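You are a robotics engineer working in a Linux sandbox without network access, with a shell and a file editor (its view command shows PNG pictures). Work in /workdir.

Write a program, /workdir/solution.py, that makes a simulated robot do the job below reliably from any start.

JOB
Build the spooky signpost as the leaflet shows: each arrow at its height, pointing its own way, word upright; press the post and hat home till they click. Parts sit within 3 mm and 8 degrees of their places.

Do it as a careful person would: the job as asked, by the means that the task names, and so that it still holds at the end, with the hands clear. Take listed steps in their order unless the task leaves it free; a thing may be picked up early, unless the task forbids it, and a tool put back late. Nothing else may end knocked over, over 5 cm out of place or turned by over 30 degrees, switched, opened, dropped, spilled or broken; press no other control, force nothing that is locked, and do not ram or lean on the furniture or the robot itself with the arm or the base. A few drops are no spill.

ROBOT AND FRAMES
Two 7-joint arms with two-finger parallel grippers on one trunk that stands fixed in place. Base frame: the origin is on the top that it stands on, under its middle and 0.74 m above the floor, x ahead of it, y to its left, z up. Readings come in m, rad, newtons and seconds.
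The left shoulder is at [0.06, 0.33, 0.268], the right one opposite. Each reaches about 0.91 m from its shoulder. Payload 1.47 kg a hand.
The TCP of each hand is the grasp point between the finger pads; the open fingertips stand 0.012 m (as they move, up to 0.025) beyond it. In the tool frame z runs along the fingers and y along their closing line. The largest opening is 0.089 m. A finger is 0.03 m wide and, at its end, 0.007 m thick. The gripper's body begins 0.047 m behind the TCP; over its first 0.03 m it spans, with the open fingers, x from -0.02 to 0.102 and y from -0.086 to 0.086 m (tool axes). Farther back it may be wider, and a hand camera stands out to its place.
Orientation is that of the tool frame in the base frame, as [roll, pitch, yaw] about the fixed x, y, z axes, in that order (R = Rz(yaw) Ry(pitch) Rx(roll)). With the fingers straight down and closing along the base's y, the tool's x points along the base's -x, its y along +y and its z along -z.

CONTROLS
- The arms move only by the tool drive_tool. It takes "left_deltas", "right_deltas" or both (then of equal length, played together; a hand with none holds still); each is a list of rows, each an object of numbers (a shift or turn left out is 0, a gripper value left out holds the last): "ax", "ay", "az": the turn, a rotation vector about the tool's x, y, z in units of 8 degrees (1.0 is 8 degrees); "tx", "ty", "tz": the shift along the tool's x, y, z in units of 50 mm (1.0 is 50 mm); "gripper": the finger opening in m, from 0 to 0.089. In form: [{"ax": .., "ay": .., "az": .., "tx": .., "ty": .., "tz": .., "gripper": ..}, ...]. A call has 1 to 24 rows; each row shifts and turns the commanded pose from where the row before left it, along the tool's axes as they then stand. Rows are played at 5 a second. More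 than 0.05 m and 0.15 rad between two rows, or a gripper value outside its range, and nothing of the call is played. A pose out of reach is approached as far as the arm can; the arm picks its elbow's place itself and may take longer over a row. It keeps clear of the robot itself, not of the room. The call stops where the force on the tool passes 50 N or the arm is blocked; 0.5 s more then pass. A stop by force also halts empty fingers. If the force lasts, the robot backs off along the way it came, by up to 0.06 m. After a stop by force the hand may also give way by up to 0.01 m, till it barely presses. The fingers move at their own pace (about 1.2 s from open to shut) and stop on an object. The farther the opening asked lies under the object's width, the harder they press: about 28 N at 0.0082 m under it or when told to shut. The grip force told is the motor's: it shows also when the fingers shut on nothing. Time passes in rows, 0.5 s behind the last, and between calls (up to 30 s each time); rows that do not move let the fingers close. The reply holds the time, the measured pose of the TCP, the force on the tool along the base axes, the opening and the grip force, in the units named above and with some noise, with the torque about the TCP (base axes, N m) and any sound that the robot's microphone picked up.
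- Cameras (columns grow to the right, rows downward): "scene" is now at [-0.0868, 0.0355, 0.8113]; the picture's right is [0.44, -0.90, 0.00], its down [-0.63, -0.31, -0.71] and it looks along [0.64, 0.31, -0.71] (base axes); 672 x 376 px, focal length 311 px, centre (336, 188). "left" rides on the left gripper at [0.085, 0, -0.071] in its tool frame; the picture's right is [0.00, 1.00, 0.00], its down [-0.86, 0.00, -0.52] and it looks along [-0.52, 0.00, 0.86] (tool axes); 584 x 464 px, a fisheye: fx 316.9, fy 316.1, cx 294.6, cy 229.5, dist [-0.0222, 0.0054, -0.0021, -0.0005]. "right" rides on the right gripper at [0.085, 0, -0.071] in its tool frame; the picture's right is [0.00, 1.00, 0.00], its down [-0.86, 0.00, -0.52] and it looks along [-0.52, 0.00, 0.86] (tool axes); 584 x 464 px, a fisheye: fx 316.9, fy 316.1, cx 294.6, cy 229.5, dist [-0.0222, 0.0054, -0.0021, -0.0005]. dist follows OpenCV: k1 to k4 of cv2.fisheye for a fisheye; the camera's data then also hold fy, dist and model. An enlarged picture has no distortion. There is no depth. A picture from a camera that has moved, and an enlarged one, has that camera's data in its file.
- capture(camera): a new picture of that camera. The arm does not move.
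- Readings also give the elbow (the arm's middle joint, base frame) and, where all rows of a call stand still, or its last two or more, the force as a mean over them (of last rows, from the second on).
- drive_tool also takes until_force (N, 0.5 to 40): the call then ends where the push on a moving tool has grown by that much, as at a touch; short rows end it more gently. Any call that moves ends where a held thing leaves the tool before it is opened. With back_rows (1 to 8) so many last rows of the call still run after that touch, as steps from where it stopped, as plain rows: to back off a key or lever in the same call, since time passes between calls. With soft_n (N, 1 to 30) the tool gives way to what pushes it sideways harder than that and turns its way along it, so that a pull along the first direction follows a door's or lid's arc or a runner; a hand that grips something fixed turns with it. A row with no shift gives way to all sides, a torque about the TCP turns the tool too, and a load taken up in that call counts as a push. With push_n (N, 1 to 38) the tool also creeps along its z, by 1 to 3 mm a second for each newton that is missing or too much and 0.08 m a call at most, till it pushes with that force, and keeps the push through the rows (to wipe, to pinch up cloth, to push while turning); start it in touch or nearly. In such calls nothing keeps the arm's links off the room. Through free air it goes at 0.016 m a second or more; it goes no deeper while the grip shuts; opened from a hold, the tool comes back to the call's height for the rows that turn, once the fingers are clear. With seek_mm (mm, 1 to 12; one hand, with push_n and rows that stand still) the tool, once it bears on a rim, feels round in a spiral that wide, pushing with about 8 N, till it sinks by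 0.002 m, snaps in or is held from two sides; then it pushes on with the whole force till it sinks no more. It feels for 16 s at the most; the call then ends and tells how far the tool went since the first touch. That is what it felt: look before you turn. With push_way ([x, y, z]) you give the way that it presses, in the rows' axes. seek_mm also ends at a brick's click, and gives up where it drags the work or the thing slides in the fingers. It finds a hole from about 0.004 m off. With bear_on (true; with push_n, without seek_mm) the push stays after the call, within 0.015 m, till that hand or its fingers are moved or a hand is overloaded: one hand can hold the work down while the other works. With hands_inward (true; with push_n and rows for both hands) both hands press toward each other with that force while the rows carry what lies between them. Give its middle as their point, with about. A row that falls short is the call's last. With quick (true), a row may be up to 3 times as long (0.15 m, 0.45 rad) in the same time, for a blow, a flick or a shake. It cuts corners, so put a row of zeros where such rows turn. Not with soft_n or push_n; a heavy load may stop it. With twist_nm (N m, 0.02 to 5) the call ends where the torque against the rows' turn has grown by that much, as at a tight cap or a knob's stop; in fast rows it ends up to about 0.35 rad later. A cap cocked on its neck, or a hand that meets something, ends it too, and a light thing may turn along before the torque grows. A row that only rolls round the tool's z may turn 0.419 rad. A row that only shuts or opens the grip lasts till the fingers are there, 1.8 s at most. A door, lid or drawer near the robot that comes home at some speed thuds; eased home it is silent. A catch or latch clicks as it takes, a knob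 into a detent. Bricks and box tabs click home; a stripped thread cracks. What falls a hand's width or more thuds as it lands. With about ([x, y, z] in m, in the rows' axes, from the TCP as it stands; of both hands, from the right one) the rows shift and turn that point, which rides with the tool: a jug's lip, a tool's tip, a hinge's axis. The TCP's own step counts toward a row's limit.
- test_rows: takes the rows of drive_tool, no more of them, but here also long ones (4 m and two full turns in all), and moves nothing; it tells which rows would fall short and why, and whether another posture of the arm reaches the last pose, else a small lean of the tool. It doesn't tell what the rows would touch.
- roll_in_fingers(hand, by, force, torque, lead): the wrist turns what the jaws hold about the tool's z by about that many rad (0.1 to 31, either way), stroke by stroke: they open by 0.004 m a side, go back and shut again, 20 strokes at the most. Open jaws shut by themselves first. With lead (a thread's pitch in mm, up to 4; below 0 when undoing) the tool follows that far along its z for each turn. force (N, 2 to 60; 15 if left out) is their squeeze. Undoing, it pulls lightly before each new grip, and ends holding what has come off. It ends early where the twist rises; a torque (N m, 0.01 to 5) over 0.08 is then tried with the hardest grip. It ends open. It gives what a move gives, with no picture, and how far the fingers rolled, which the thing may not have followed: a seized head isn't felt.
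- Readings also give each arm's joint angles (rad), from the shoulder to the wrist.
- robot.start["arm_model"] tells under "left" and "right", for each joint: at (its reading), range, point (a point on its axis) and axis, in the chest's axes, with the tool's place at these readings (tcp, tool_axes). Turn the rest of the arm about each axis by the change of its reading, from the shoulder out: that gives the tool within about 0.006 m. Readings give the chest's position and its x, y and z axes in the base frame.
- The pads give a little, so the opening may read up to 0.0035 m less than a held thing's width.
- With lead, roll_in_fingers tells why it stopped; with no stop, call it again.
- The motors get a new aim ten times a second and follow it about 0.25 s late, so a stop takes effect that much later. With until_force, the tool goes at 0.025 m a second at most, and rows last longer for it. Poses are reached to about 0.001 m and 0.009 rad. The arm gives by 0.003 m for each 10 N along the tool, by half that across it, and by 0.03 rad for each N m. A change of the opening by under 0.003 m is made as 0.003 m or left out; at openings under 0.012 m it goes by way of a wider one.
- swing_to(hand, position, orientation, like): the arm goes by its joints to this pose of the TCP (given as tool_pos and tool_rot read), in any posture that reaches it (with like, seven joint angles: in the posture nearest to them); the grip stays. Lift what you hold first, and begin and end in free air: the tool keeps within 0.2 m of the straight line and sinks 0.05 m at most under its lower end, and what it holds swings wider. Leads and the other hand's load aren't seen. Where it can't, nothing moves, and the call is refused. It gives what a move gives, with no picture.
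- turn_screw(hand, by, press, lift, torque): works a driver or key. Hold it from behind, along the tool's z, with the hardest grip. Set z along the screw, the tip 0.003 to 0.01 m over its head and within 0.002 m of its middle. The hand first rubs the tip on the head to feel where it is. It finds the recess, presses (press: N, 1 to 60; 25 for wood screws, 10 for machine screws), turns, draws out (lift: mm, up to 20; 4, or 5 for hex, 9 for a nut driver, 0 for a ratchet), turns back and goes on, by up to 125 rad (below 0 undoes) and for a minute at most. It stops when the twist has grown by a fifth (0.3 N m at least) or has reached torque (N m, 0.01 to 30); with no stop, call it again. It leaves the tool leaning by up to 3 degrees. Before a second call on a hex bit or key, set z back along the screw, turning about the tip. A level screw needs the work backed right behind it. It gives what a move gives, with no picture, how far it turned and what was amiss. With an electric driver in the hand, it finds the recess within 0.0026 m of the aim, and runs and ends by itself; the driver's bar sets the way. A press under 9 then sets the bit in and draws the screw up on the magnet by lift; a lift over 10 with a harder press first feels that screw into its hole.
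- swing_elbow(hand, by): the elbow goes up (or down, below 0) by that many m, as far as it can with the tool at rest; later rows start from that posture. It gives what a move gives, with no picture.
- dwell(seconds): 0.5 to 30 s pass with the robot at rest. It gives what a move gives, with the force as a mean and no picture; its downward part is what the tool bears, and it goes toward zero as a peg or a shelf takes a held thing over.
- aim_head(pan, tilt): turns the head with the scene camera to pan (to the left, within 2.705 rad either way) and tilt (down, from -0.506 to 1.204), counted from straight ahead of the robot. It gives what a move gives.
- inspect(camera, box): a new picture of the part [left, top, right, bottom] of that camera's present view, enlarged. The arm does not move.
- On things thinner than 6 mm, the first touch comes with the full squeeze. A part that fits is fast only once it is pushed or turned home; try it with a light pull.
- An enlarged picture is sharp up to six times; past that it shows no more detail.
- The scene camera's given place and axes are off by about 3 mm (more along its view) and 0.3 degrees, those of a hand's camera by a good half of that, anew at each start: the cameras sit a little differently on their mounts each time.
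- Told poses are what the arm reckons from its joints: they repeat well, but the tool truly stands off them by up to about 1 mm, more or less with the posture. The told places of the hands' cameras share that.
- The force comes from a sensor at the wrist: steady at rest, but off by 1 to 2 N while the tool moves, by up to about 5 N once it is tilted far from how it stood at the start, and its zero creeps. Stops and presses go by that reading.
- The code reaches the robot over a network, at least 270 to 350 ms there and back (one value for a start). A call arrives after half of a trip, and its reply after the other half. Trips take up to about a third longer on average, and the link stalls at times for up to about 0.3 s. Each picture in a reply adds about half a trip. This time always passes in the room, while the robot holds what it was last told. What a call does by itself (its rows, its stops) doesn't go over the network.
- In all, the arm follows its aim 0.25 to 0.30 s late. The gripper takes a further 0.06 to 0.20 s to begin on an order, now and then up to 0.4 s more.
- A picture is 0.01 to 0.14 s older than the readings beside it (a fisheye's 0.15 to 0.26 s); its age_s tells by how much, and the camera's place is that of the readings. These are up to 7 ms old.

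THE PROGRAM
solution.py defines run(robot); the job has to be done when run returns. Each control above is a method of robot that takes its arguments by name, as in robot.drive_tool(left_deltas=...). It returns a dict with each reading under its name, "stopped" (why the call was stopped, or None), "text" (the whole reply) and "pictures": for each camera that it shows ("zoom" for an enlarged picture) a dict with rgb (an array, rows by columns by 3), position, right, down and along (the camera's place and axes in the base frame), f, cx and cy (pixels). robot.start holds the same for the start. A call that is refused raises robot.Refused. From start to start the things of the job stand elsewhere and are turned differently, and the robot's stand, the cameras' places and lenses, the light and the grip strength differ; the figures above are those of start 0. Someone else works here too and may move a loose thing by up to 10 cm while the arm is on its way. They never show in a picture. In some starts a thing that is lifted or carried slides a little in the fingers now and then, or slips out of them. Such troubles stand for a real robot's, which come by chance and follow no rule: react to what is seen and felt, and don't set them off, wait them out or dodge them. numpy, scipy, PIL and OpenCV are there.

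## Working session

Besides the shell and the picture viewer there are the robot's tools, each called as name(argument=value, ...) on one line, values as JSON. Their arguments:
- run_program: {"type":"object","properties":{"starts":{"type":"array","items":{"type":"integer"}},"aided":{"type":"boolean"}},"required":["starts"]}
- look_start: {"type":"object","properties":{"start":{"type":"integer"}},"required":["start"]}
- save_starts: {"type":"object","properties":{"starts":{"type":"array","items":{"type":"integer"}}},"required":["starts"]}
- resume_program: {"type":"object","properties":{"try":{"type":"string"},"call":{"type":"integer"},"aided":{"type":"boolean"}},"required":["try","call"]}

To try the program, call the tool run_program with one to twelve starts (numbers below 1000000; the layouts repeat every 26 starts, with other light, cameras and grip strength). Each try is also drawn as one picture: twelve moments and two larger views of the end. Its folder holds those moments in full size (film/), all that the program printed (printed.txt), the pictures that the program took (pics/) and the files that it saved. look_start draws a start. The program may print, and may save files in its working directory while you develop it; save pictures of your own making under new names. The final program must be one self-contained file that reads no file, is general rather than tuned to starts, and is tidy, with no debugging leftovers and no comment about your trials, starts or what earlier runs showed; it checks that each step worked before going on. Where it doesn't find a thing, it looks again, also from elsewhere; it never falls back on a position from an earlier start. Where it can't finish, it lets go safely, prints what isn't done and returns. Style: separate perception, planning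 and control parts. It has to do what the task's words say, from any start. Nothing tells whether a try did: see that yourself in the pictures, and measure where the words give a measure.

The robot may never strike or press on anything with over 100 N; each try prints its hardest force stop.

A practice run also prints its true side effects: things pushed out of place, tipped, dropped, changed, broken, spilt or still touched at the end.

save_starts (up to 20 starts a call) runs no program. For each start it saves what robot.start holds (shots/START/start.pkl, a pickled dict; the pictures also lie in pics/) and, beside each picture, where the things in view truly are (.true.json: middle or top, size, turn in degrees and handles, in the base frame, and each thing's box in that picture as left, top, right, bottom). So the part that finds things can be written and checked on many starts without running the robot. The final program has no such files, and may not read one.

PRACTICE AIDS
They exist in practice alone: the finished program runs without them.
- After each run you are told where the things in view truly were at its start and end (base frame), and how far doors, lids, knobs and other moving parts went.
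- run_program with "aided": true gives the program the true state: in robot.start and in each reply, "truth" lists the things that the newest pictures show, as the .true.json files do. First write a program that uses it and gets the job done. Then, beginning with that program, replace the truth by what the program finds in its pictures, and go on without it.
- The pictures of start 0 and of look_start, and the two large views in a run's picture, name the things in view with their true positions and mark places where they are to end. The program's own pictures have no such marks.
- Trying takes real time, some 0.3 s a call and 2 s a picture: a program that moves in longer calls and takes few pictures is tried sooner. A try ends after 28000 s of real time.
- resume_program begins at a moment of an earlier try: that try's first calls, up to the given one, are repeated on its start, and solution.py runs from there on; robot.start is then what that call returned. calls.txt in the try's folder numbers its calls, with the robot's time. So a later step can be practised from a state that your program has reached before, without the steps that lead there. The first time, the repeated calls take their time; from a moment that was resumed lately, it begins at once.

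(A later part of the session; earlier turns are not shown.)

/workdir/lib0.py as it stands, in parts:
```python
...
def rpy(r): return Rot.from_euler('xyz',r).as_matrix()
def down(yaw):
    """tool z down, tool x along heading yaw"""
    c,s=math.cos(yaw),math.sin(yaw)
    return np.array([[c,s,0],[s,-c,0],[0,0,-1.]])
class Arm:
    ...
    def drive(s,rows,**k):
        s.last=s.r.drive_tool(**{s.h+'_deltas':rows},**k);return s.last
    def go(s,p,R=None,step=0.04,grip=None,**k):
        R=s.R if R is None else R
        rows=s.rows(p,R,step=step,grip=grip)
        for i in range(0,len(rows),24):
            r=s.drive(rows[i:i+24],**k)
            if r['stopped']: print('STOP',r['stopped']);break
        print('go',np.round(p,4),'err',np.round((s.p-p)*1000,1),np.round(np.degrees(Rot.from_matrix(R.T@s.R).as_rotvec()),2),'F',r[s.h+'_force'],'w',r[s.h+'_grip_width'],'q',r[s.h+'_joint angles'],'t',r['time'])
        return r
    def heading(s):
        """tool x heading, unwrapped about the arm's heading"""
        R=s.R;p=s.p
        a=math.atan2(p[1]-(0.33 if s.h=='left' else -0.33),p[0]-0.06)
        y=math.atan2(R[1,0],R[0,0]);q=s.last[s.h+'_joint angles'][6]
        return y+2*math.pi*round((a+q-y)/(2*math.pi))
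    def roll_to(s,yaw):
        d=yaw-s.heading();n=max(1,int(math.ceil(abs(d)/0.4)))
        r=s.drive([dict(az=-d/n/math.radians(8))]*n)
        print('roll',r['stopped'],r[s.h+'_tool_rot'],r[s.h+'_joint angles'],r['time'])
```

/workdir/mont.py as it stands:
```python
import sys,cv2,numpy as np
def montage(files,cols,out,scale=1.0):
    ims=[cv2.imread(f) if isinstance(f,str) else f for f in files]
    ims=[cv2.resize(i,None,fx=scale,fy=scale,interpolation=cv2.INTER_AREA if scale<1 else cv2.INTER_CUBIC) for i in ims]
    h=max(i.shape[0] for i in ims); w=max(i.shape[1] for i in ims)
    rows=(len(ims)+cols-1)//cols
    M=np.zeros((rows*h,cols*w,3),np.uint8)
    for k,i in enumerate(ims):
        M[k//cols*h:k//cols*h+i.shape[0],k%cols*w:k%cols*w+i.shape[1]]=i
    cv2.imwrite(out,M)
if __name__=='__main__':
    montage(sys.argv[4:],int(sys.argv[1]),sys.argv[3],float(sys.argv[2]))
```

View /workdir/v/a.png

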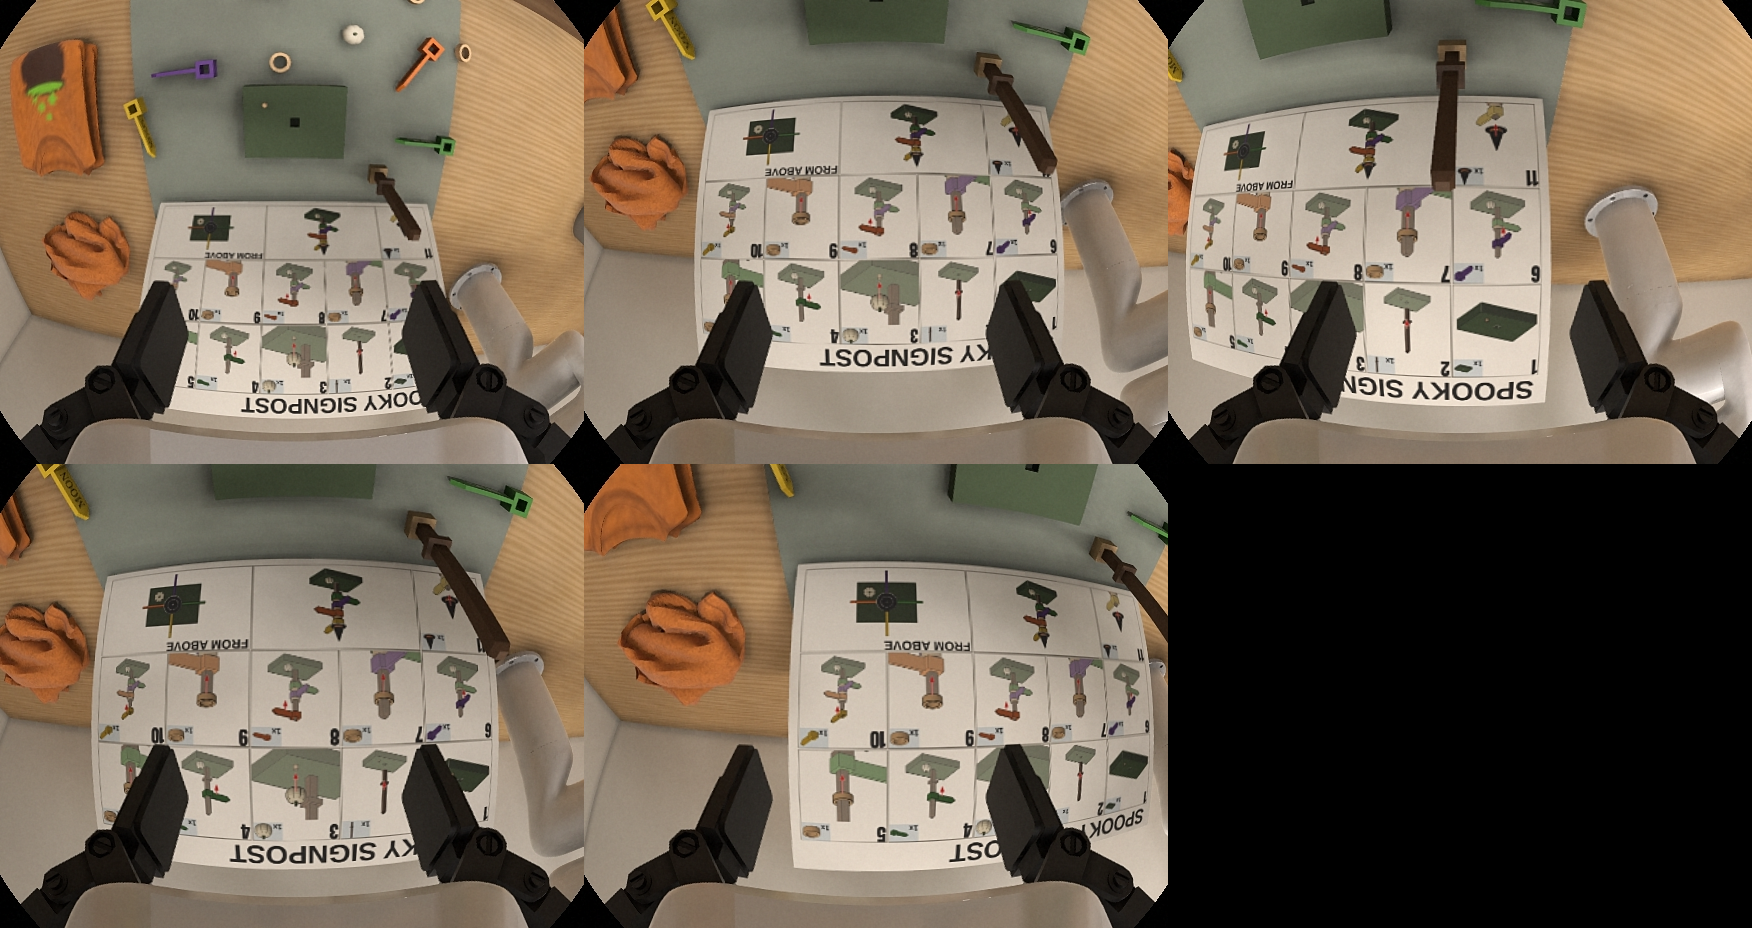

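View /workdir/v/b.png

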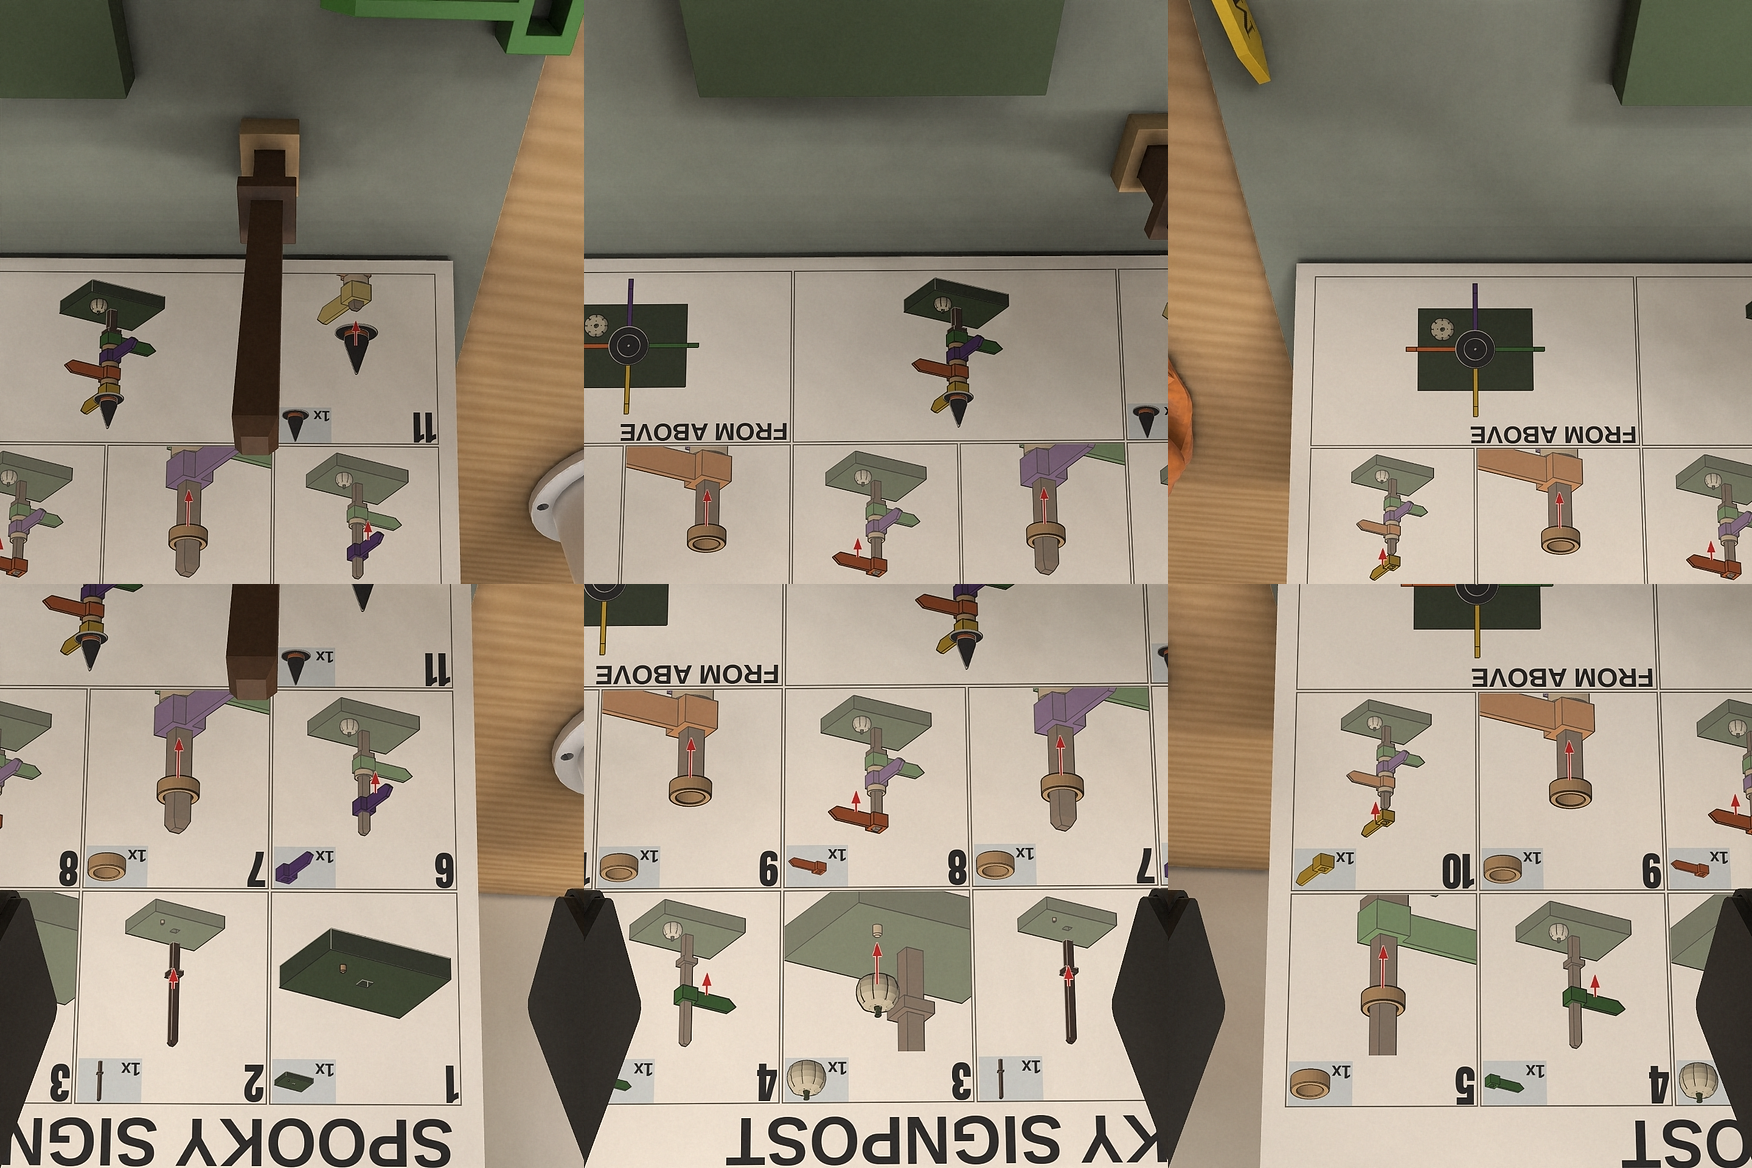

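```bash
cd /workdir; cat > cam.py <<'E'
import numpy as np, cv2, json, math
def load(png):
    d=json.load(open(png[:-4]+'.json'))
    for k in ('position','right','down','along','dist'):
        if k in d:d[k]=np.array(d[k])
    d['rgb']=cv2.imread(png)[:,:,::-1].copy()
    return d
def project(c,P):
    P=np.asarray(P,float)-c['position']
    x,y,z=P@c['right'],P@c['down'],P@c['along']
    if c.get('model')=='fisheye':
        r=np.hypot(x,y)+1e-12;th=np.arctan2(r,z);k=c['dist'];t2=th*th
        td=th*(1+t2*(k[0]+t2*(k[1]+t2*(k[2]+t2*k[3]))))
        return np.stack([c['f']*td*x/r+c['cx'],c['fy']*td*y/r+c['cy']],-1)
    return np.stack([c['f']*x/z+c['cx'],c.get('fy',c['f'])*y/z+c['cy']],-1)
def ray(c,uv):
    uv=np.asarray(uv,float)
    x=(uv[...,0]-c['cx'])/c['f'];y=(uv[...,1]-c['cy'])/c.get('fy',c['f'])
    if c.get('model')=='fisheye':
        td=np.hypot(x,y)+1e-12;th=td.copy();k=c['dist']
        for _ in range(8):
            t2=th*th;th=td/(1+t2*(k[0]+t2*(k[1]+t2*(k[2]+t2*k[3]))))
        x,y,z=np.sin(th)*x/td,np.sin(th)*y/td,np.cos(th)
    else: z=np.ones_like(x)
    d=x[...,None]*c['right']+y[...,None]*c['down']+z[...,None]*c['along']
    return d/np.linalg.norm(d,axis=-1,keepdims=True)
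def onz(c,uv,z):
    d=ray(c,uv);return c['position']+d*((z-c['position'][2])/d[...,2])[...,None]
def rectify(c,o,ex,ey,w,h):
    g=np.asarray(o)+np.arange(w)[None,:,None]*np.asarray(ex)+np.arange(h)[:,None,None]*np.asarray(ey)
    uv=project(c,g).astype(np.float32)
    return cv2.remap(c['rgb'],uv[...,0],uv[...,1],cv2.INTER_CUBIC)
def truth(s):
    th={}
    for c in ['scene','left','right']:
        for t in json.load(open(f'shots/{s}/pics/000_{c}.true.json'))['things']:
            th[(t['name'],tuple(t['centre']))]=t
    return list(th.values())
def kit(T):
    b=[t for t in T if t['name']=='signpost base'][0];y=math.radians(b['yaw'])
    K=np.array([[math.cos(y),-math.sin(y),0],[math.sin(y),math.cos(y),0],[0,0,1]])
    return np.array(b['centre'][:2]+[0]),K,b['yaw']
E
python3 - <<'E'
from cam import *
from mont import montage
ims=[]
for s in range(26):
    T=truth(s);o,K,y=kit(T)
    c=load(f'shots/{s}/pics/000_left.png')
    up=K@np.array([0,0.19,0.262]);up/=np.linalg.norm(up)
    top=o+K@np.array([-0.21,0.315,0.271])
    im=rectify(c,top,K[:,0]*0.001,-up*0.001,420,330)
    ims.append(im[:,:,::-1].copy());cv2.putText(ims[-1],str(s),(390,20),0,0.6,(0,0,255),2)
montage(ims[:12],4,'v/a.png');montage(ims[12:],4,'v/b.png')
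for s in range(26):
    T=truth(s);o,K,y=kit(T);out=[]
    for t in sorted(T,key=lambda t:t['name']):
        if any(k in t['name'] for k in('arrow','ring','ghost','hat')) and 'shirt' not in t['name']:
            q=K.T@(np.array(t['centre'])-o)
            out.append('%s(%d,%d,%d%s%s)'%(t['name'][0],round(q[0]*1000),round(q[1]*1000),round(q[2]*1000),' y%d'%((t['yaw']-y+180)%360-180) if t['name'][0]=='a' else '',' T%d'%t['tilt'] if t['tilt'] else ''))
    print(s,int(y),' '.join(out))
E
```

```text
0 50 a(-185,23,16 y-1) a(150,-74,16 y0) a(-160,-86,16 y56) a(217,2,16 y105) g(-73,-120,19) s(-156,-189,11) s(-234,-119,9 T21) s(19,-79,11) w(30,-189,32)
1 44 a(-170,27,16 y-73) a(197,-169,16 y-62) a(-156,-80,16 y0) a(162,21,16 y-124) g(-3,95,19) s(-235,10,9 T20) s(-251,-178,5) s(72,-202,10 T26) w(-160,-136,32)
2 50 a(-238,-24,14 y-73 T5) a(120,-118,16 y-35) a(-138,-15,16 y90) a(180,-3,16 y-27) g(149,56,19) s(-216,-122,11) s(99,42,11) s(-162,78,11) w(122,-198,32)
3 44 a(-208,-1,16 y171) a(149,-74,16 y0) a(-221,-190,17 y3 T10) a(149,-5,16 y0) g(178,-189,19) s(-105,-49,11) s(50,-111,11) s(-55,-112,11) w(202,-129,32)
4 43 a(-218,-48,18 y-24 T10) a(76,-149,16 y-165) a(-160,-136,16 y-76) a(166,-6,16 y-177) g(169,-156,19) s(74,-205,9 T19) s(-111,-21,11) s(-10,83,11) w(-35,-136,32)
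5 44 a(-178,-30,16 y20) a(185,-93,16 y-94) a(-162,-198,16 y-5) a(149,-5,16 y0) g(103,-76,19) s(-190,-148,11) s(13,-207,9 T19) s(182,-204,9 T21) w(54,-134,32)
6 45 a(-156,-11,16 y0) a(160,-120,16 y106) a(-153,-57,16 y0) a(134,-22,16 y165) g(115,47,19) s(-226,-186,11) s(-146,-107,11) s(75,-81,11) w(3,-119,32)
7 42 a(-155,-10,16 y0) a(126,-185,16 y-116) a(-192,-143,16 y120) a(204,5,16 y99) g(-216,57,19) s(-101,-136,11) s(-238,-58,9 T16) s(31,-209,8 T15) w(-28,-174,32)
8 49 a(-207,20,16 y61) a(139,-127,16 y14) a(-218,-73,16 y-115) a(149,-4,16 y0) g(-96,-151,19) s(64,-82,11) s(32,-144,11) s(22,88,11) w(-172,-213,30 T11)
9 45 a(-156,-11,16 y0) a(149,-76,16 y0) a(-247,-86,12 y-99 T15) a(130,8,16 y-154) g(-68,-158,19) s(-211,-194,11) s(37,82,11) s(-197,74,11) w(-1,-101,32)
10 45 a(-218,-16,16 y-89) a(149,-76,16 y0) a(-206,-151,16 y177) a(189,-18,16 y22) g(177,69,19) s(42,-208,9 T17) s(-30,-91,11) s(-102,-134,11) w(-179,-214,30 T10)
11 47 a(-155,-12,16 y-177) a(188,-135,16 y-132) a(-156,-79,16 y0) a(149,-6,16 y0) g(77,89,19) s(-64,92,11) s(-233,75,10 T22) s(185,44,11) w(-204,-176,32)
12 43 a(-184,35,16 y117) a(135,-165,16 y-29) a(-201,-171,16 y-83) a(171,-60,16 y146) g(74,81,19) s(-34,-194,11) s(147,30,11) s(-90,-205,9 T21) w(35,-164,32)
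13 46 a(-156,-11,16 y0) a(186,-70,16 y48) a(-156,-81,16 y0) a(148,-4,16 y0) g(30,-83,19) s(51,-149,11) s(-207,80,11) s(-210,-180,11) w(-50,-108,32)
14 45 a(-181,-25,16 y23) a(74,-93,16 y156) a(-144,-159,16 y-65) a(116,48,16 y94) g(182,-127,19) s(46,-186,11) s(-206,-158,11) s(-168,79,11) w(-16,-129,32)
15 48 a(-156,-10,16 y0) a(108,-119,16 y-10) a(-164,-57,16 y-167) a(164,-4,16 y140) g(119,75,19) s(-108,-204,10 T22) s(117,-176,11) s(-58,-169,11) w(-210,-181,32)
16 45 a(-203,-8,16 y-75) a(163,-83,16 y-94) a(-156,-81,16 y0) a(155,39,16 y-35) g(85,-102,19) s(-1,-91,11) s(-238,-149,8 T16) s(193,-189,11) w(-67,-209,30 T13)
17 44 a(-192,21,16 y-103) a(177,-171,16 y81) a(-222,-133,16 y-103) a(173,-10,16 y113) g(-21,-99,19) s(-120,-91,11) s(-46,-143,11) s(-86,-197,11) w(-17,-210,30 T12)
18 43 a(-202,35,16 y149) a(102,-117,16 y-66) a(-213,-76,16 y-81) a(193,10,16 y116) g(105,-20,19) s(-185,-178,11) s(37,-164,11) s(163,-148,11) w(-29,-110,32)
19 45 a(-156,-11,16 y0) a(163,-78,16 y3) a(-131,-76,16 y33) a(176,-6,16 y145) g(-74,81,19) s(47,-194,11) s(-240,20,8 T15) s(-141,33,11) w(66,-127,32)
20 45 a(-199,51,16 y30) a(149,-76,16 y0) a(-257,-153,13 y-132 T7) a(136,6,16 y-123) g(159,-192,19) s(77,-194,11) s(-170,-197,11) s(-232,-58,10 T25) w(-122,-74,32)
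21 45 a(-170,53,16 y70) a(123,-150,16 y84) a(-202,-82,16 y142) a(182,1,16 y137) g(-97,-76,19) s(-197,-154,11) s(33,-93,11) s(-54,88,11) w(39,-170,32)
22 47 a(-242,-33,16 y178) a(185,-146,16 y59) a(-228,-110,17 y-36 T9) a(178,-34,16 y-71) g(-181,88,19) s(-22,91,11) s(101,-182,11) s(-93,-10,11) w(39,-207,31 T15)
23 49 a(-156,-10,16 y0) a(148,-76,16 y0) a(-214,-96,16 y16) a(191,11,16 y4) g(48,-100,19) s(-202,-208,8 T17) s(-108,-201,10 T28) s(-233,-159,10 T25) w(161,-206,31 T15)
24 55 a(-156,-9,16 y0) a(168,-147,16 y30) a(-157,-79,16 y0) a(132,22,16 y133) g(-193,61,19) s(-28,-96,11) s(-85,-131,11) s(121,-63,11) w(36,-177,32)
25 46 a(-234,60,15 y75 T14) a(148,-75,16 y0) a(-158,-114,16 y79) a(148,-5,16 y0) g(166,88,19) s(-251,-98,5) s(-48,-138,11) s(26,-116,11) w(134,-146,32)
```

View /workdir/v/a.png

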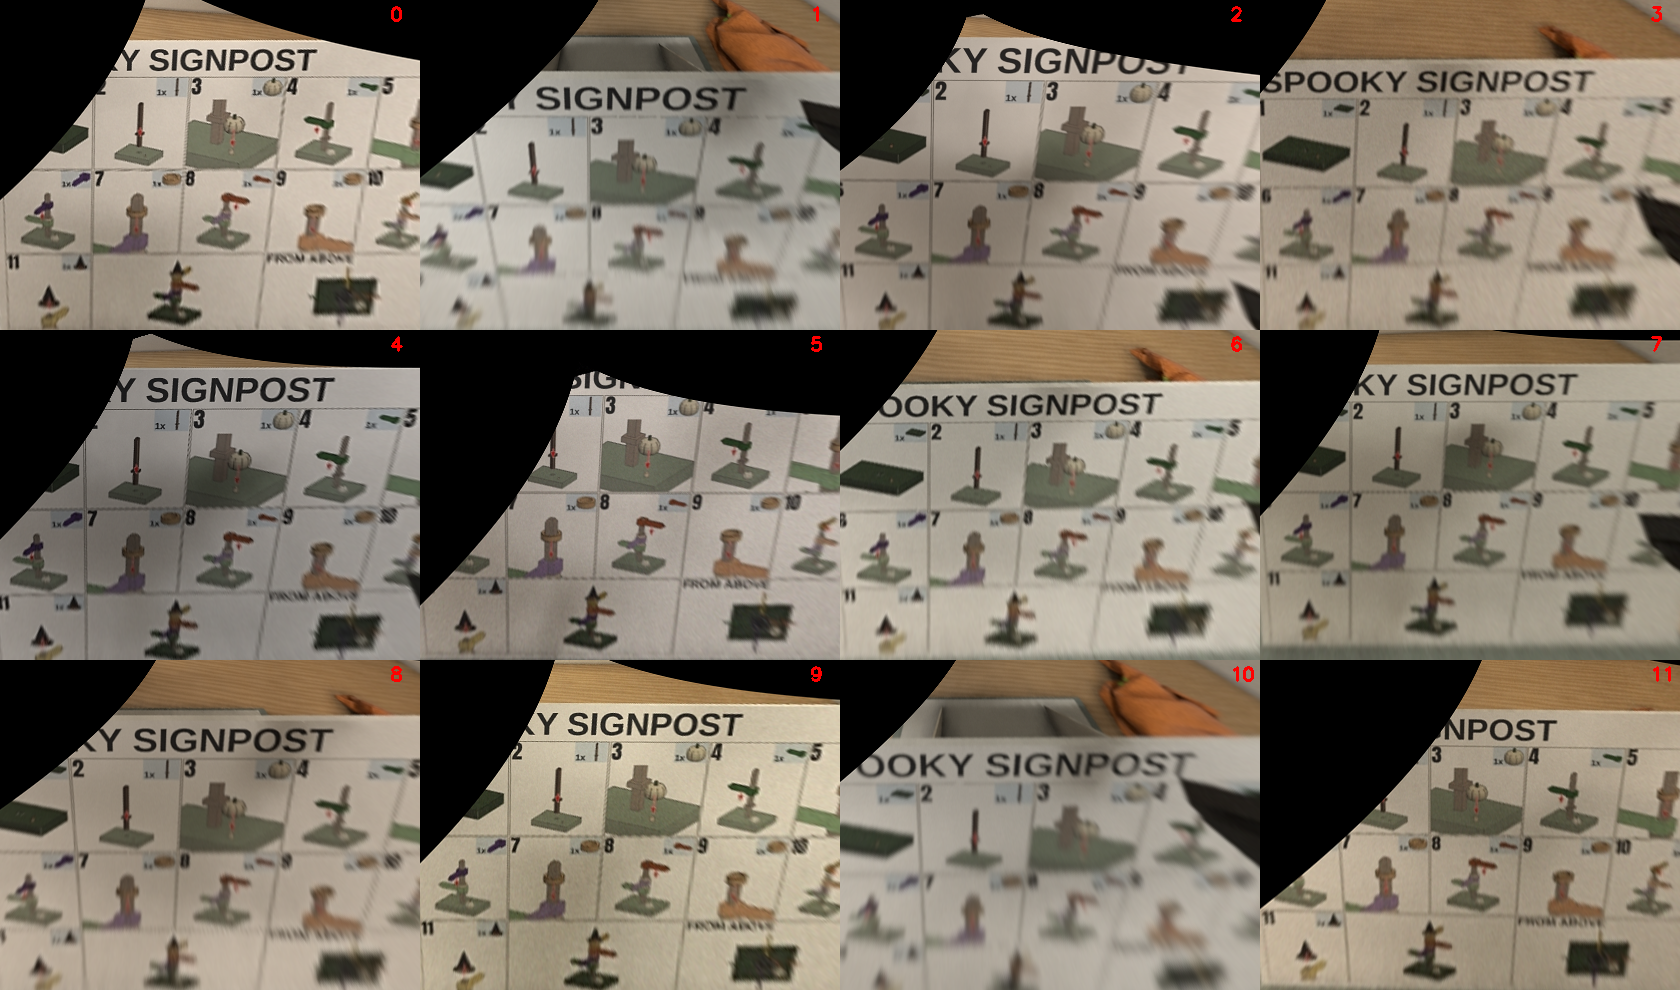

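View /workdir/v/b.png

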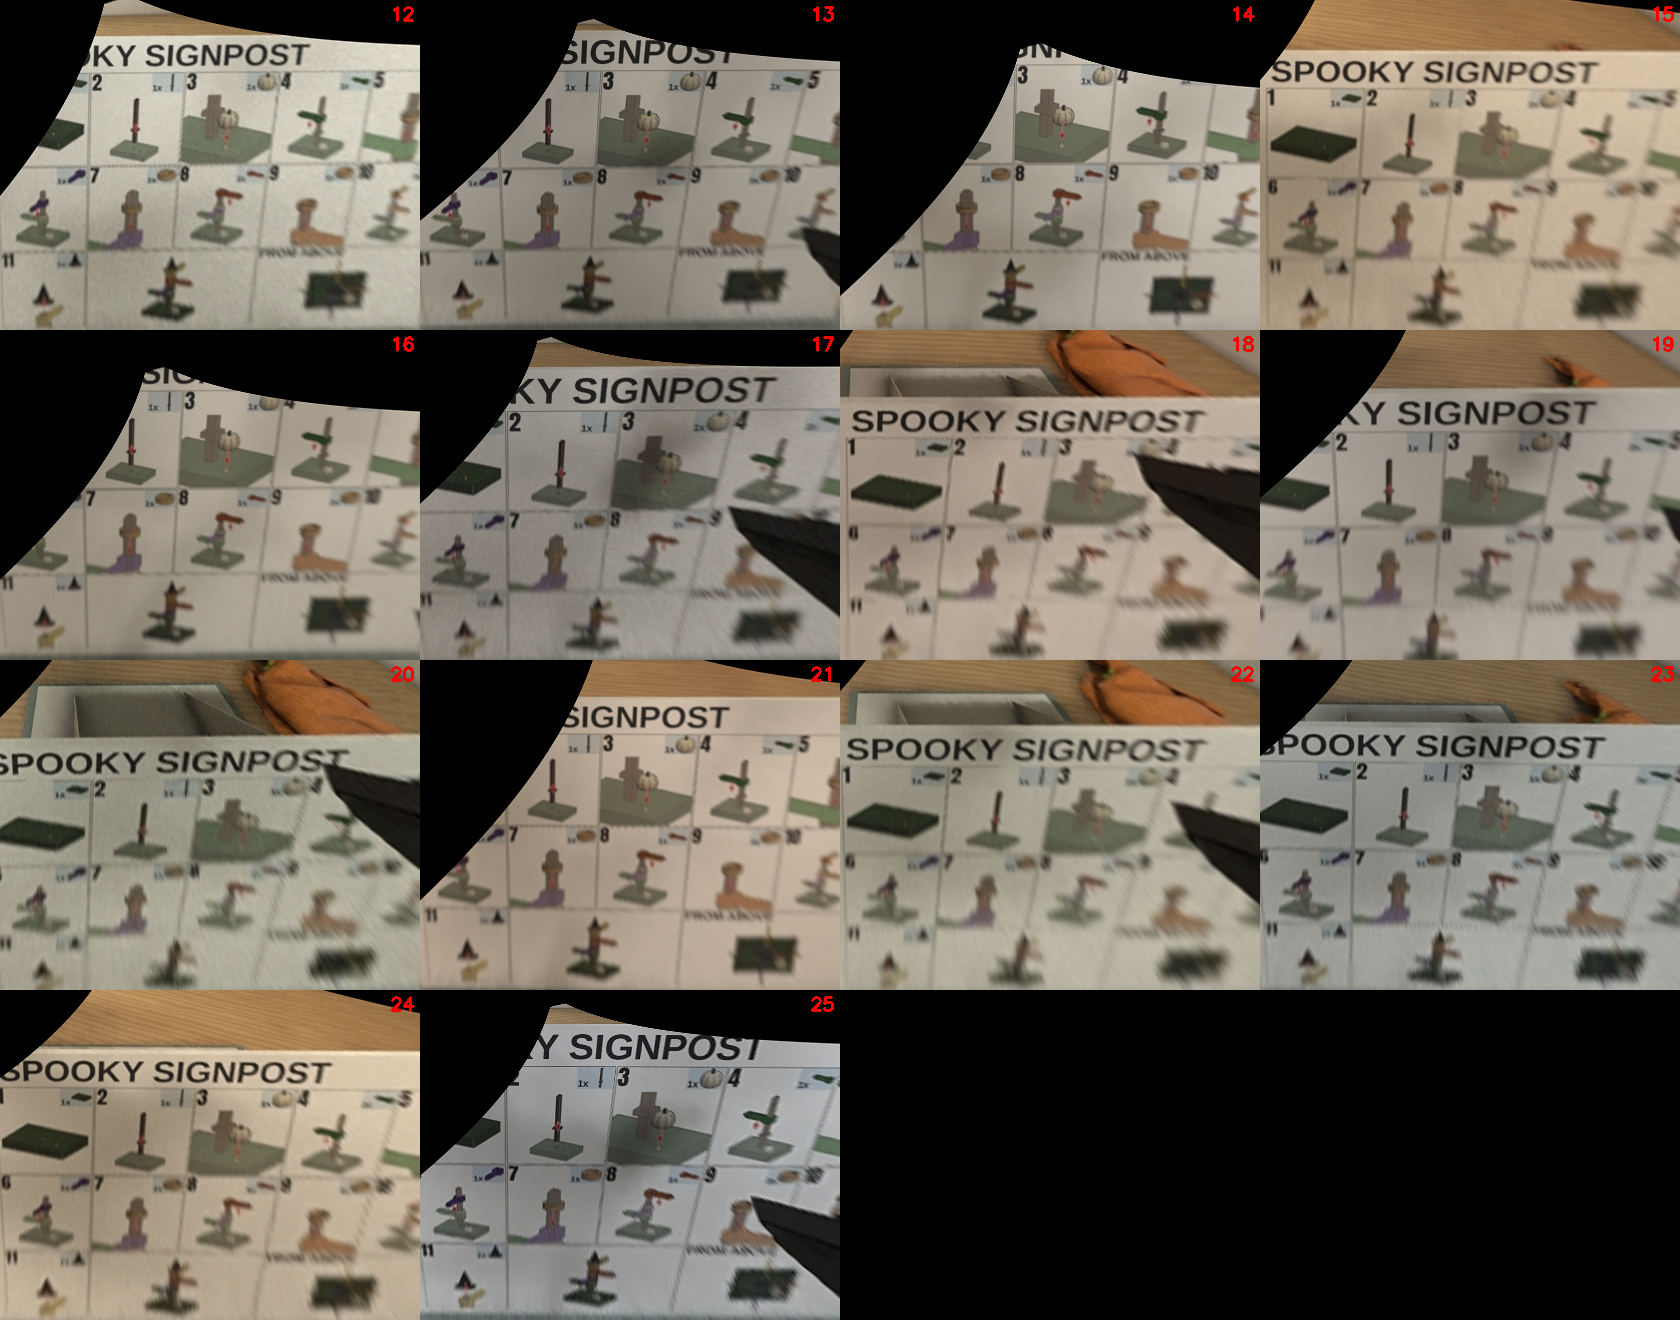

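```bash
cd /workdir; cat >> lib0.py <<'E'
def project(c,P):
    P=np.asarray(P,float)-c['position']
    x,y,z=P@c['right'],P@c['down'],P@c['along']
    if c.get('model')=='fisheye':
        r=np.hypot(x,y)+1e-12;th=np.arctan2(r,z);k=c['dist'];t2=th*th
        td=th*(1+t2*(k[0]+t2*(k[1]+t2*(k[2]+t2*k[3]))))
        return np.stack([c['f']*td*x/r+c['cx'],c['fy']*td*y/r+c['cy']],-1)
    return np.stack([c['f']*x/z+c['cx'],c.get('fy',c['f'])*y/z+c['cy']],-1)
def camof(A):
    c=dict(A.r.start['pictures'][A.h]);p0=np.array(A.r.start[A.h+'_tool_pos']);R0=rpy(A.r.start[A.h+'_tool_rot'])
    D=A.R@R0.T
    c['position']=A.p+D@(c['position']-p0)
    for k in('right','down','along'):c[k]=D@c[k]
    return c
def zoom(A,P,rad,tag=''):
    c=camof(A);uv=project(c,P);h=max(49,317*rad/np.linalg.norm(P-c['position']))
    u=np.clip(uv[0],h,584-h);v=np.clip(uv[1],h,464-h)
    r=A.r.inspect(camera=A.h,box=[int(u-h),int(v-h),int(u+h),int(v+h)])
    import cv2,json
    z=r['pictures']['zoom'];cv2.imwrite(tag+'.png',z['rgb'][:,:,::-1])
    d={k:(v.tolist() if hasattr(v,'tolist') else v) for k,v in z.items() if k!='rgb'};d['tcp']=r[A.h+'_tool_pos'];d['rot']=r[A.h+'_tool_rot'];d['w']=r[A.h+'_grip_width']
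    json.dump(d,open(tag+'.json','w'))
    return r
def lookpose(P,yaw,off,dist,tilt=0):
    """camera sees P at angle off from tool z"""
    R=down(yaw)@Rot.from_euler('y',-tilt).as_matrix()
    d=np.array([-math.sin(off),0,math.cos(off)])
    return P-R@(np.array([0.085,0,-0.071])+dist*d),R
def visit(A,p,R,yaw,safe=0.26):
    q=A.p.copy();q[2]=max(q[2],safe);A.go(q,down(A.heading()));A.roll_to(yaw)
    A.go([p[0],p[1],max(p[2],safe)],down(yaw));A.go(p,R);A.drive([{}]*2)
E
cat lib0.py > solution.py; cat >> solution.py <<'E'
def run(robot):
    T={t['name']:t for t in robot.start['truth']}
    b=T['signpost base'];yaw=math.radians(b['yaw']);o=np.array(b['centre'][:2]+[0])
    K=Rot.from_euler('z',yaw).as_matrix()
    W=lambda *q:o+K@np.array(q)
    L=Arm(robot,'left');rad=math.radians
    L.go(L.p*[1,1,0]+[0,0,0.36],L.R)
    L.roll_to(yaw-math.pi/2)
    L.go(W(0,0,0.36),down(yaw-math.pi/2))
    for n,P,r in (('arrow',W(.150,-.074,.016),.055),('hat',W(.03,-.189,.03),.035),('pump',W(-.073,-.12,.019),.02),('ring',W(.019,-.079,.011),.02),('base',W(.02,-.01,.035),.04)):
        for k,(y,off,d,t) in enumerate(((yaw-rad(90),0,0.17,0),(yaw-rad(90),rad(45),0.2,rad(15)),(yaw,rad(45),0.22,rad(15)))):
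            if n=='base' and k==2:y=yaw-rad(45)
            if n=='pump' and k==2:y=yaw-rad(135)
            p,R=lookpose(P,y,off,d,t);print(n,k,K.T@(p-o))
            if p[2]<0.07:p[2]=0.07
            visit(L,p,R,y,0.22);zoom(L,P,r,f'{n}{k}')
    for k,(y,off,d,t) in enumerate(((yaw-rad(90),0,0.13,0),(yaw-rad(90),rad(48),0.17,rad(20)))):
        P=W(-.12,.075,.184);p,R=lookpose(P,y,off,d,t);print(k,K.T@(p-o));visit(L,p,R,y,0.26);zoom(L,P,0.02,f'posttop{k}')
    y=yaw-rad(90);P=W(-.12,.075,.095);p,R=lookpose(P,y,rad(45),0.25,rad(20));print(K.T@(p-o));visit(L,p,R,y,0.26);zoom(L,P,0.1,'post');zoom(L,W(-.12,.075,.04),0.04,'postfoot')
    visit(L,W(0,-0.15,0.3),down(yaw),yaw)
    robot.capture(camera='left')
    robot.inspect(camera='left',box=[170,230,420,464])
E
```

```text
(no output)
```

run_program(starts=[0], aided=true)

```text
start 0: the program crashed; ended at 15 s after 9 calls; force stops 0; side effects: none; picture: runs/006_start0/film.png
truly, at the start (base frame, m): signpost base middle [0.545, 0.42, 0.021], turned 50.0 degrees; ghost pumpkin middle [0.59, 0.287, 0.019], turned 106.0 degrees; arrow sign middle [0.409, 0.293, 0.016], turned 49.0 degrees; spacer ring middle [0.59, 0.179, 0.011], turned -32.0 degrees; arrow sign middle [0.698, 0.487, 0.016], turned 50.0 degrees; spacer ring middle [0.486, 0.164, 0.009], turned -60.0 degrees; arrow sign middle [0.508, 0.242, 0.016], turned 106.0 degrees; spacer ring middle [0.618, 0.384, 0.011], turned 126.0 degrees; arrow sign middle [0.683, 0.587, 0.016], turned 155.0 degrees; square post middle [0.41, 0.376, 0.095], turned 50.0 degrees; witch hat middle [0.709, 0.321, 0.032], turned -93.0 degrees; spooky signpost leaflet middle [0.377, 0.561, 0.139], turned 50.0 degrees; spooky signpost kit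 board middle [0.499, 0.459, 0.011], turned 50.0 degrees
truly, at the end (base frame, m): signpost base middle [0.545, 0.42, 0.021], turned 50.0 degrees; ghost pumpkin middle [0.59, 0.287, 0.019], turned 106.0 degrees; arrow sign middle [0.409, 0.293, 0.016], turned 49.0 degrees; spacer ring middle [0.59, 0.179, 0.011], turned -32.0 degrees; arrow sign middle [0.698, 0.487, 0.016], turned 50.0 degrees; spacer ring middle [0.486, 0.164, 0.009], turned -60.0 degrees; arrow sign middle [0.508, 0.242, 0.016], turned 106.0 degrees; spacer ring middle [0.618, 0.384, 0.011], turned 126.0 degrees; arrow sign middle [0.683, 0.587, 0.016], turned 155.0 degrees; square post middle [0.41, 0.376, 0.095], turned 50.0 degrees; witch hat middle [0.709, 0.321, 0.032], turned -93.0 degrees; spooky signpost kit board middle [0.499, 0.459, 0.011], turned 50.0 degrees; spooky signpost leaflet middle [0.377, 0.561, 0.139], turned 50.0 degrees; folded orange t-shirt middle [0.832, 0.684, 0.031], turned 46.0 degrees; folded orange t-shirt middle [0.823, 0.688, 0.01], turned 44.0 degrees; orange t-shirt middle [0.625, 0.879, 0.028], its own corners (two of the hem, then the upper outer ends) [[0.656, 0.822, 0.002], [0.698, 0.904, 0.002], [0.696, 0.944, 0.001], [0.598, 0.79, 0.001]], the middle of its top edge [0.569, 0.965, 0.002], 20% lying open
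go [0.4046 0.4341 0.36  ] err [-0.2 -0.3 -0.1] [0. 0. 0.] F [-0.1, 0.2, -0.3] w 0.0889 q [-1.026, -0.485, 0.55, 2.042, 0.246, 1.522, 2.597] t 0.9
roll None [-3.138, 0.0, -0.705] [-0.283, -0.394, -0.007, 2.051, -0.003, 1.484, -0.993] 3.9
go [0.545 0.42  0.36 ] err [-1.1  0.9 -0.8] [-0.03 -0.11 -0.41] F [0.1, -0.2, -0.4] w 0.0889 q [-0.234, 0.056, 0.052, 1.599, -0.005, 1.489, -0.873] t 5.7
arrow 0 [0.15  0.011 0.115]
go [0.5439 0.4209 0.3592] err [0.8 0.3 0.4] [-0.03 -0.11 -0.11] F [-0.2, -0.3, -0.2] w 0.0889 q [-0.234, 0.058, 0.051, 1.595, -0.005, 1.487, -0.873] t 6.8
roll None [3.142, 0.002, -0.7] [-0.234, 0.058, 0.052, 1.595, -0.005, 1.487, -0.881] 7.9
go [0.633 0.542 0.22 ] err [ 0.3 -1.4  0.1] [-0.09  0.29 -0.01] F [0.3, -0.1, -0.1] w 0.0889 q [-0.346, 0.494, -0.012, 1.398, 0.014, 1.25, -1.059] t 10.8
go [0.633 0.542 0.115] err [ 0.2  1.5 -0.4] [ 0.09 -0.17 -0.01] F [0.1, 0.0, -0.4] w 0.0889 q [-0.344, 0.588, -0.014, 1.557, 0.005, 0.997, -1.058] t 13.2
Traceback (most recent call last):
  File "solution.py", line 95, in run
    visit(L,p,R,y,0.22);zoom(L,P,r,f'{n}{k}')
                        ~~~~^^^^^^^^^^^^^^^^^
  File "solution.py", line 69, in zoom
    d={k:(v.tolist() if hasattr(v,'tolist') else v) for k,v in z.items() if k!='rgb'};d['tcp']=r[A.h+'_tool_pos'];d['rot']=r[A.h+'_tool_rot'];d['w']=r[A.h+'_grip_width']
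                                                                                               ~^^^^^^^^^^^^^^^^^
KeyError: 'left_tool_pos'
```

```bash
cd /workdir; sed -i "s/d\['tcp'\]=r\[A.h+'_tool_pos'\];d\['rot'\]=r\[A.h+'_tool_rot'\];d\['w'\]=r\[A.h+'_grip_width'\]/d['tcp']=A.last[A.h+'_tool_pos'];d['rot']=A.last[A.h+'_tool_rot'];d['w']=A.last[A.h+'_grip_width']/" lib0.py solution.py; cat >> solution.py <<'E'
    r=robot.capture(camera='left');print(r['text'],r.keys())
    print(robot.dwell(seconds=0.5)['text'])
E
```

```text
(no output)
```

run_program(starts=[0], aided=true)

```text
start 0: the program ran to its end; ended at 176 s after 121 calls; force stops 0; side effects: none; picture: runs/007_start0/film.png
truly, at the start (base frame, m): signpost base middle [0.545, 0.42, 0.021], turned 50.0 degrees; ghost pumpkin middle [0.59, 0.287, 0.019], turned 106.0 degrees; arrow sign middle [0.409, 0.293, 0.016], turned 49.0 degrees; spacer ring middle [0.59, 0.179, 0.011], turned -32.0 degrees; arrow sign middle [0.698, 0.487, 0.016], turned 50.0 degrees; spacer ring middle [0.486, 0.164, 0.009], turned -60.0 degrees; arrow sign middle [0.508, 0.242, 0.016], turned 106.0 degrees; spacer ring middle [0.618, 0.384, 0.011], turned 126.0 degrees; arrow sign middle [0.683, 0.587, 0.016], turned 155.0 degrees; square post middle [0.41, 0.376, 0.095], turned 50.0 degrees; witch hat middle [0.709, 0.321, 0.032], turned -93.0 degrees; spooky signpost leaflet middle [0.377, 0.561, 0.139], turned 50.0 degrees; spooky signpost kit board middle [0.499, 0.459, 0.011], turned 50.0 degrees
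truly, at the end (base frame, m): signpost base middle [0.545, 0.42, 0.021], turned 50.0 degrees; ghost pumpkin middle [0.59, 0.287, 0.019], turned 106.0 degrees; arrow sign middle [0.409, 0.293, 0.016], turned 49.0 degrees; spacer ring middle [0.59, 0.179, 0.011], turned -32.0 degrees; arrow sign middle [0.698, 0.487, 0.016], turned 50.0 degrees; spacer ring middle [0.486, 0.164, 0.009], turned -60.0 degrees; arrow sign middle [0.508, 0.242, 0.016], turned 106.0 degrees; spacer ring middle [0.618, 0.384, 0.011], turned 126.0 degrees; arrow sign middle [0.683, 0.587, 0.016], turned 155.0 degrees; square post middle [0.41, 0.376, 0.095], turned 50.0 degrees; witch hat middle [0.709, 0.321, 0.032], turned -93.0 degrees; spooky signpost kit board middle [0.499, 0.459, 0.011], turned 50.0 degrees; spooky signpost leaflet middle [0.377, 0.561, 0.139], turned 50.0 degrees
309, -0.599, -0.024, 2.485, -0.016, 1.257, -1.028] t 149.7
roll None [3.14, 0.002, -0.697] [-0.311, -0.599, -0.023, 2.485, -0.014, 1.257, -1.019] 150.8
go [0.4514 0.3419 0.26  ] err [-0.7  1.3  0.2] [-0.09 -0.11 -0.18] F [0.1, -0.1, -0.3] w 0.0889 q [-0.209, -0.286, 0.159, 2.238, 0.047, 1.189, -0.771] t 153.3
go [0.4514 0.3419 0.21  ] err [0.5 0.2 1.3] [0.17 0.41 0.21] F [-0.4, 0.1, -0.3] w 0.0889 q [-0.187, -0.023, 0.269, 2.093, -0.197, 1.354, -0.55] t 154.8
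[-0.12       -0.04741964  0.1630081 ]
go [0.4521 0.3412 0.26  ] err [ 0.1 -0.6  0.4] [ 0.09 -0.11 -0.34] F [-0.2, -0.3, -0.2] w 0.0889 q [-0.209, -0.283, 0.166, 2.234, 0.047, 1.187, -0.764] t 159.1
roll None [-3.14, 0.004, -0.696] [-0.209, -0.281, 0.168, 2.232, 0.045, 1.189, -0.763] 160.2
go [0.5042 0.2976 0.26  ] err [-0.5 -0.5 -0.5] [-0.21  0.11 -0.01] F [-0.5, -0.2, -0.3] w 0.0889 q [-0.171, -0.105, 0.232, 2.063, 0.031, 1.182, -0.649] t 161.6
go [0.5042 0.2976 0.163 ] err [0.7 0.2 0.4] [0.   0.12 0.1 ] F [-0.1, -0.5, 0.1] w 0.0889 q [-0.098, 0.23, 0.279, 1.93, -0.239, 1.306, -0.415] t 163.1
go [0.5044 0.2978 0.26  ] err [-0.5  0.5 -0.5] [ 0.09 -0.11  0.  ] F [-0.1, -0.1, -0.3] w 0.0889 q [-0.175, -0.103, 0.237, 2.061, 0.024, 1.182, -0.648] t 166.8
roll None [-3.14, 0.002, 0.875] [-0.23, -0.103, 0.288, 2.058, 0.031, 1.183, 0.92] 168.5
go [0.6599 0.3236 0.3   ] err [-0.2 -1.6  0.1] [0.21 0.   0.21] F [-0.1, -0.5, -0.1] w 0.0889 q [-0.209, 0.469, 0.321, 1.229, -0.147, 1.468, 0.963] t 170.4
go [0.6599 0.3236 0.3   ] err [0.2 0.  0.3] [0.09 0.17 0.21] F [-0.2, -0.2, 0.2] w 0.0889 q [-0.211, 0.468, 0.319, 1.23, -0.147, 1.464, 0.962] t 171.6
taken dict_keys(['stopped', 'text', 'taken', 'truth', 'pictures'])
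time: 175.8
left_tool_pos: [0.6601, 0.3235, 0.3003]
left_tool_rot: [-3.14, -0.003, 0.869]
left_force: [-0.2, -0.1, -0.1]
left_mean force: [-0.16, -0.19, 0.01]
left_moment: [0.01, -0.03, -0.01]
left_grip_width: 0.0889
left_grip_force: 0.1
left_joint angles: [-0.211, 0.468, 0.319, 1.23, -0.147, 1.464, 0.962]
left_elbow: [0.2359, 0.3509, 0.507]
right_tool_pos: [0.4621, 0.0275, 0.2709]
right_tool_rot: [3.14, 0.002, -3.142]
right_force: [0.1, 0.2, 0.6]
right_mean force: [0.09, 0.16, 0.48]
right_moment: [-0.03, 0.02, -0.01]
right_grip_width: 0.0889
right_grip_force: 0.1
right_joint angles: [0.565, 0.209, 0.18, 1.663, -0.038, 1.271, -2.388]
right_elbow: [0.1488, -0.262, 0.544]
chest position: [-0.0, 0.0001, 0.2679]
chest axes: [[1.0, 0.0, 0.0], [0.0, 1.0, 0.0], [0.0, 0.0, 1.0]]
head pan, tilt: [0.452, 0.784]
```

```bash
cd /workdir; D=runs/007_start0; ls $D; python3 mont.py 3 1 v/a.png $D/arrow?.png $D/hat?.png $D/pump?.png;  python3 mont.py 3 1 v/b.png $D/ring?.png $D/base?.png $D/posttop?.png $D/post.png; python3 mont.py 3 1 v/c.png $D/postfoot.png $(ls $D/pics/*.png | tail -3); grep -c . $D/printed.txt; grep STOP $D/printed.txt
```

```text
arrow0.json
arrow0.png
arrow1.json
arrow1.png
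arrow2.json
arrow2.png
base0.json
base0.png
base1.json
base1.png
base2.json
base2.png
calls.txt
film
film.png
hat0.json
hat0.png
hat1.json
hat1.png
hat2.json
hat2.png
pics
post.json
post.png
postfoot.json
postfoot.png
posttop0.json
posttop0.png
posttop1.json
posttop1.png
printed.txt
pump0.json
pump0.png
pump1.json
pump1.png
pump2.json
pump2.png
ring0.json
ring0.png
ring1.json
ring1.png
ring2.json
ring2.png
solution.py
120
```

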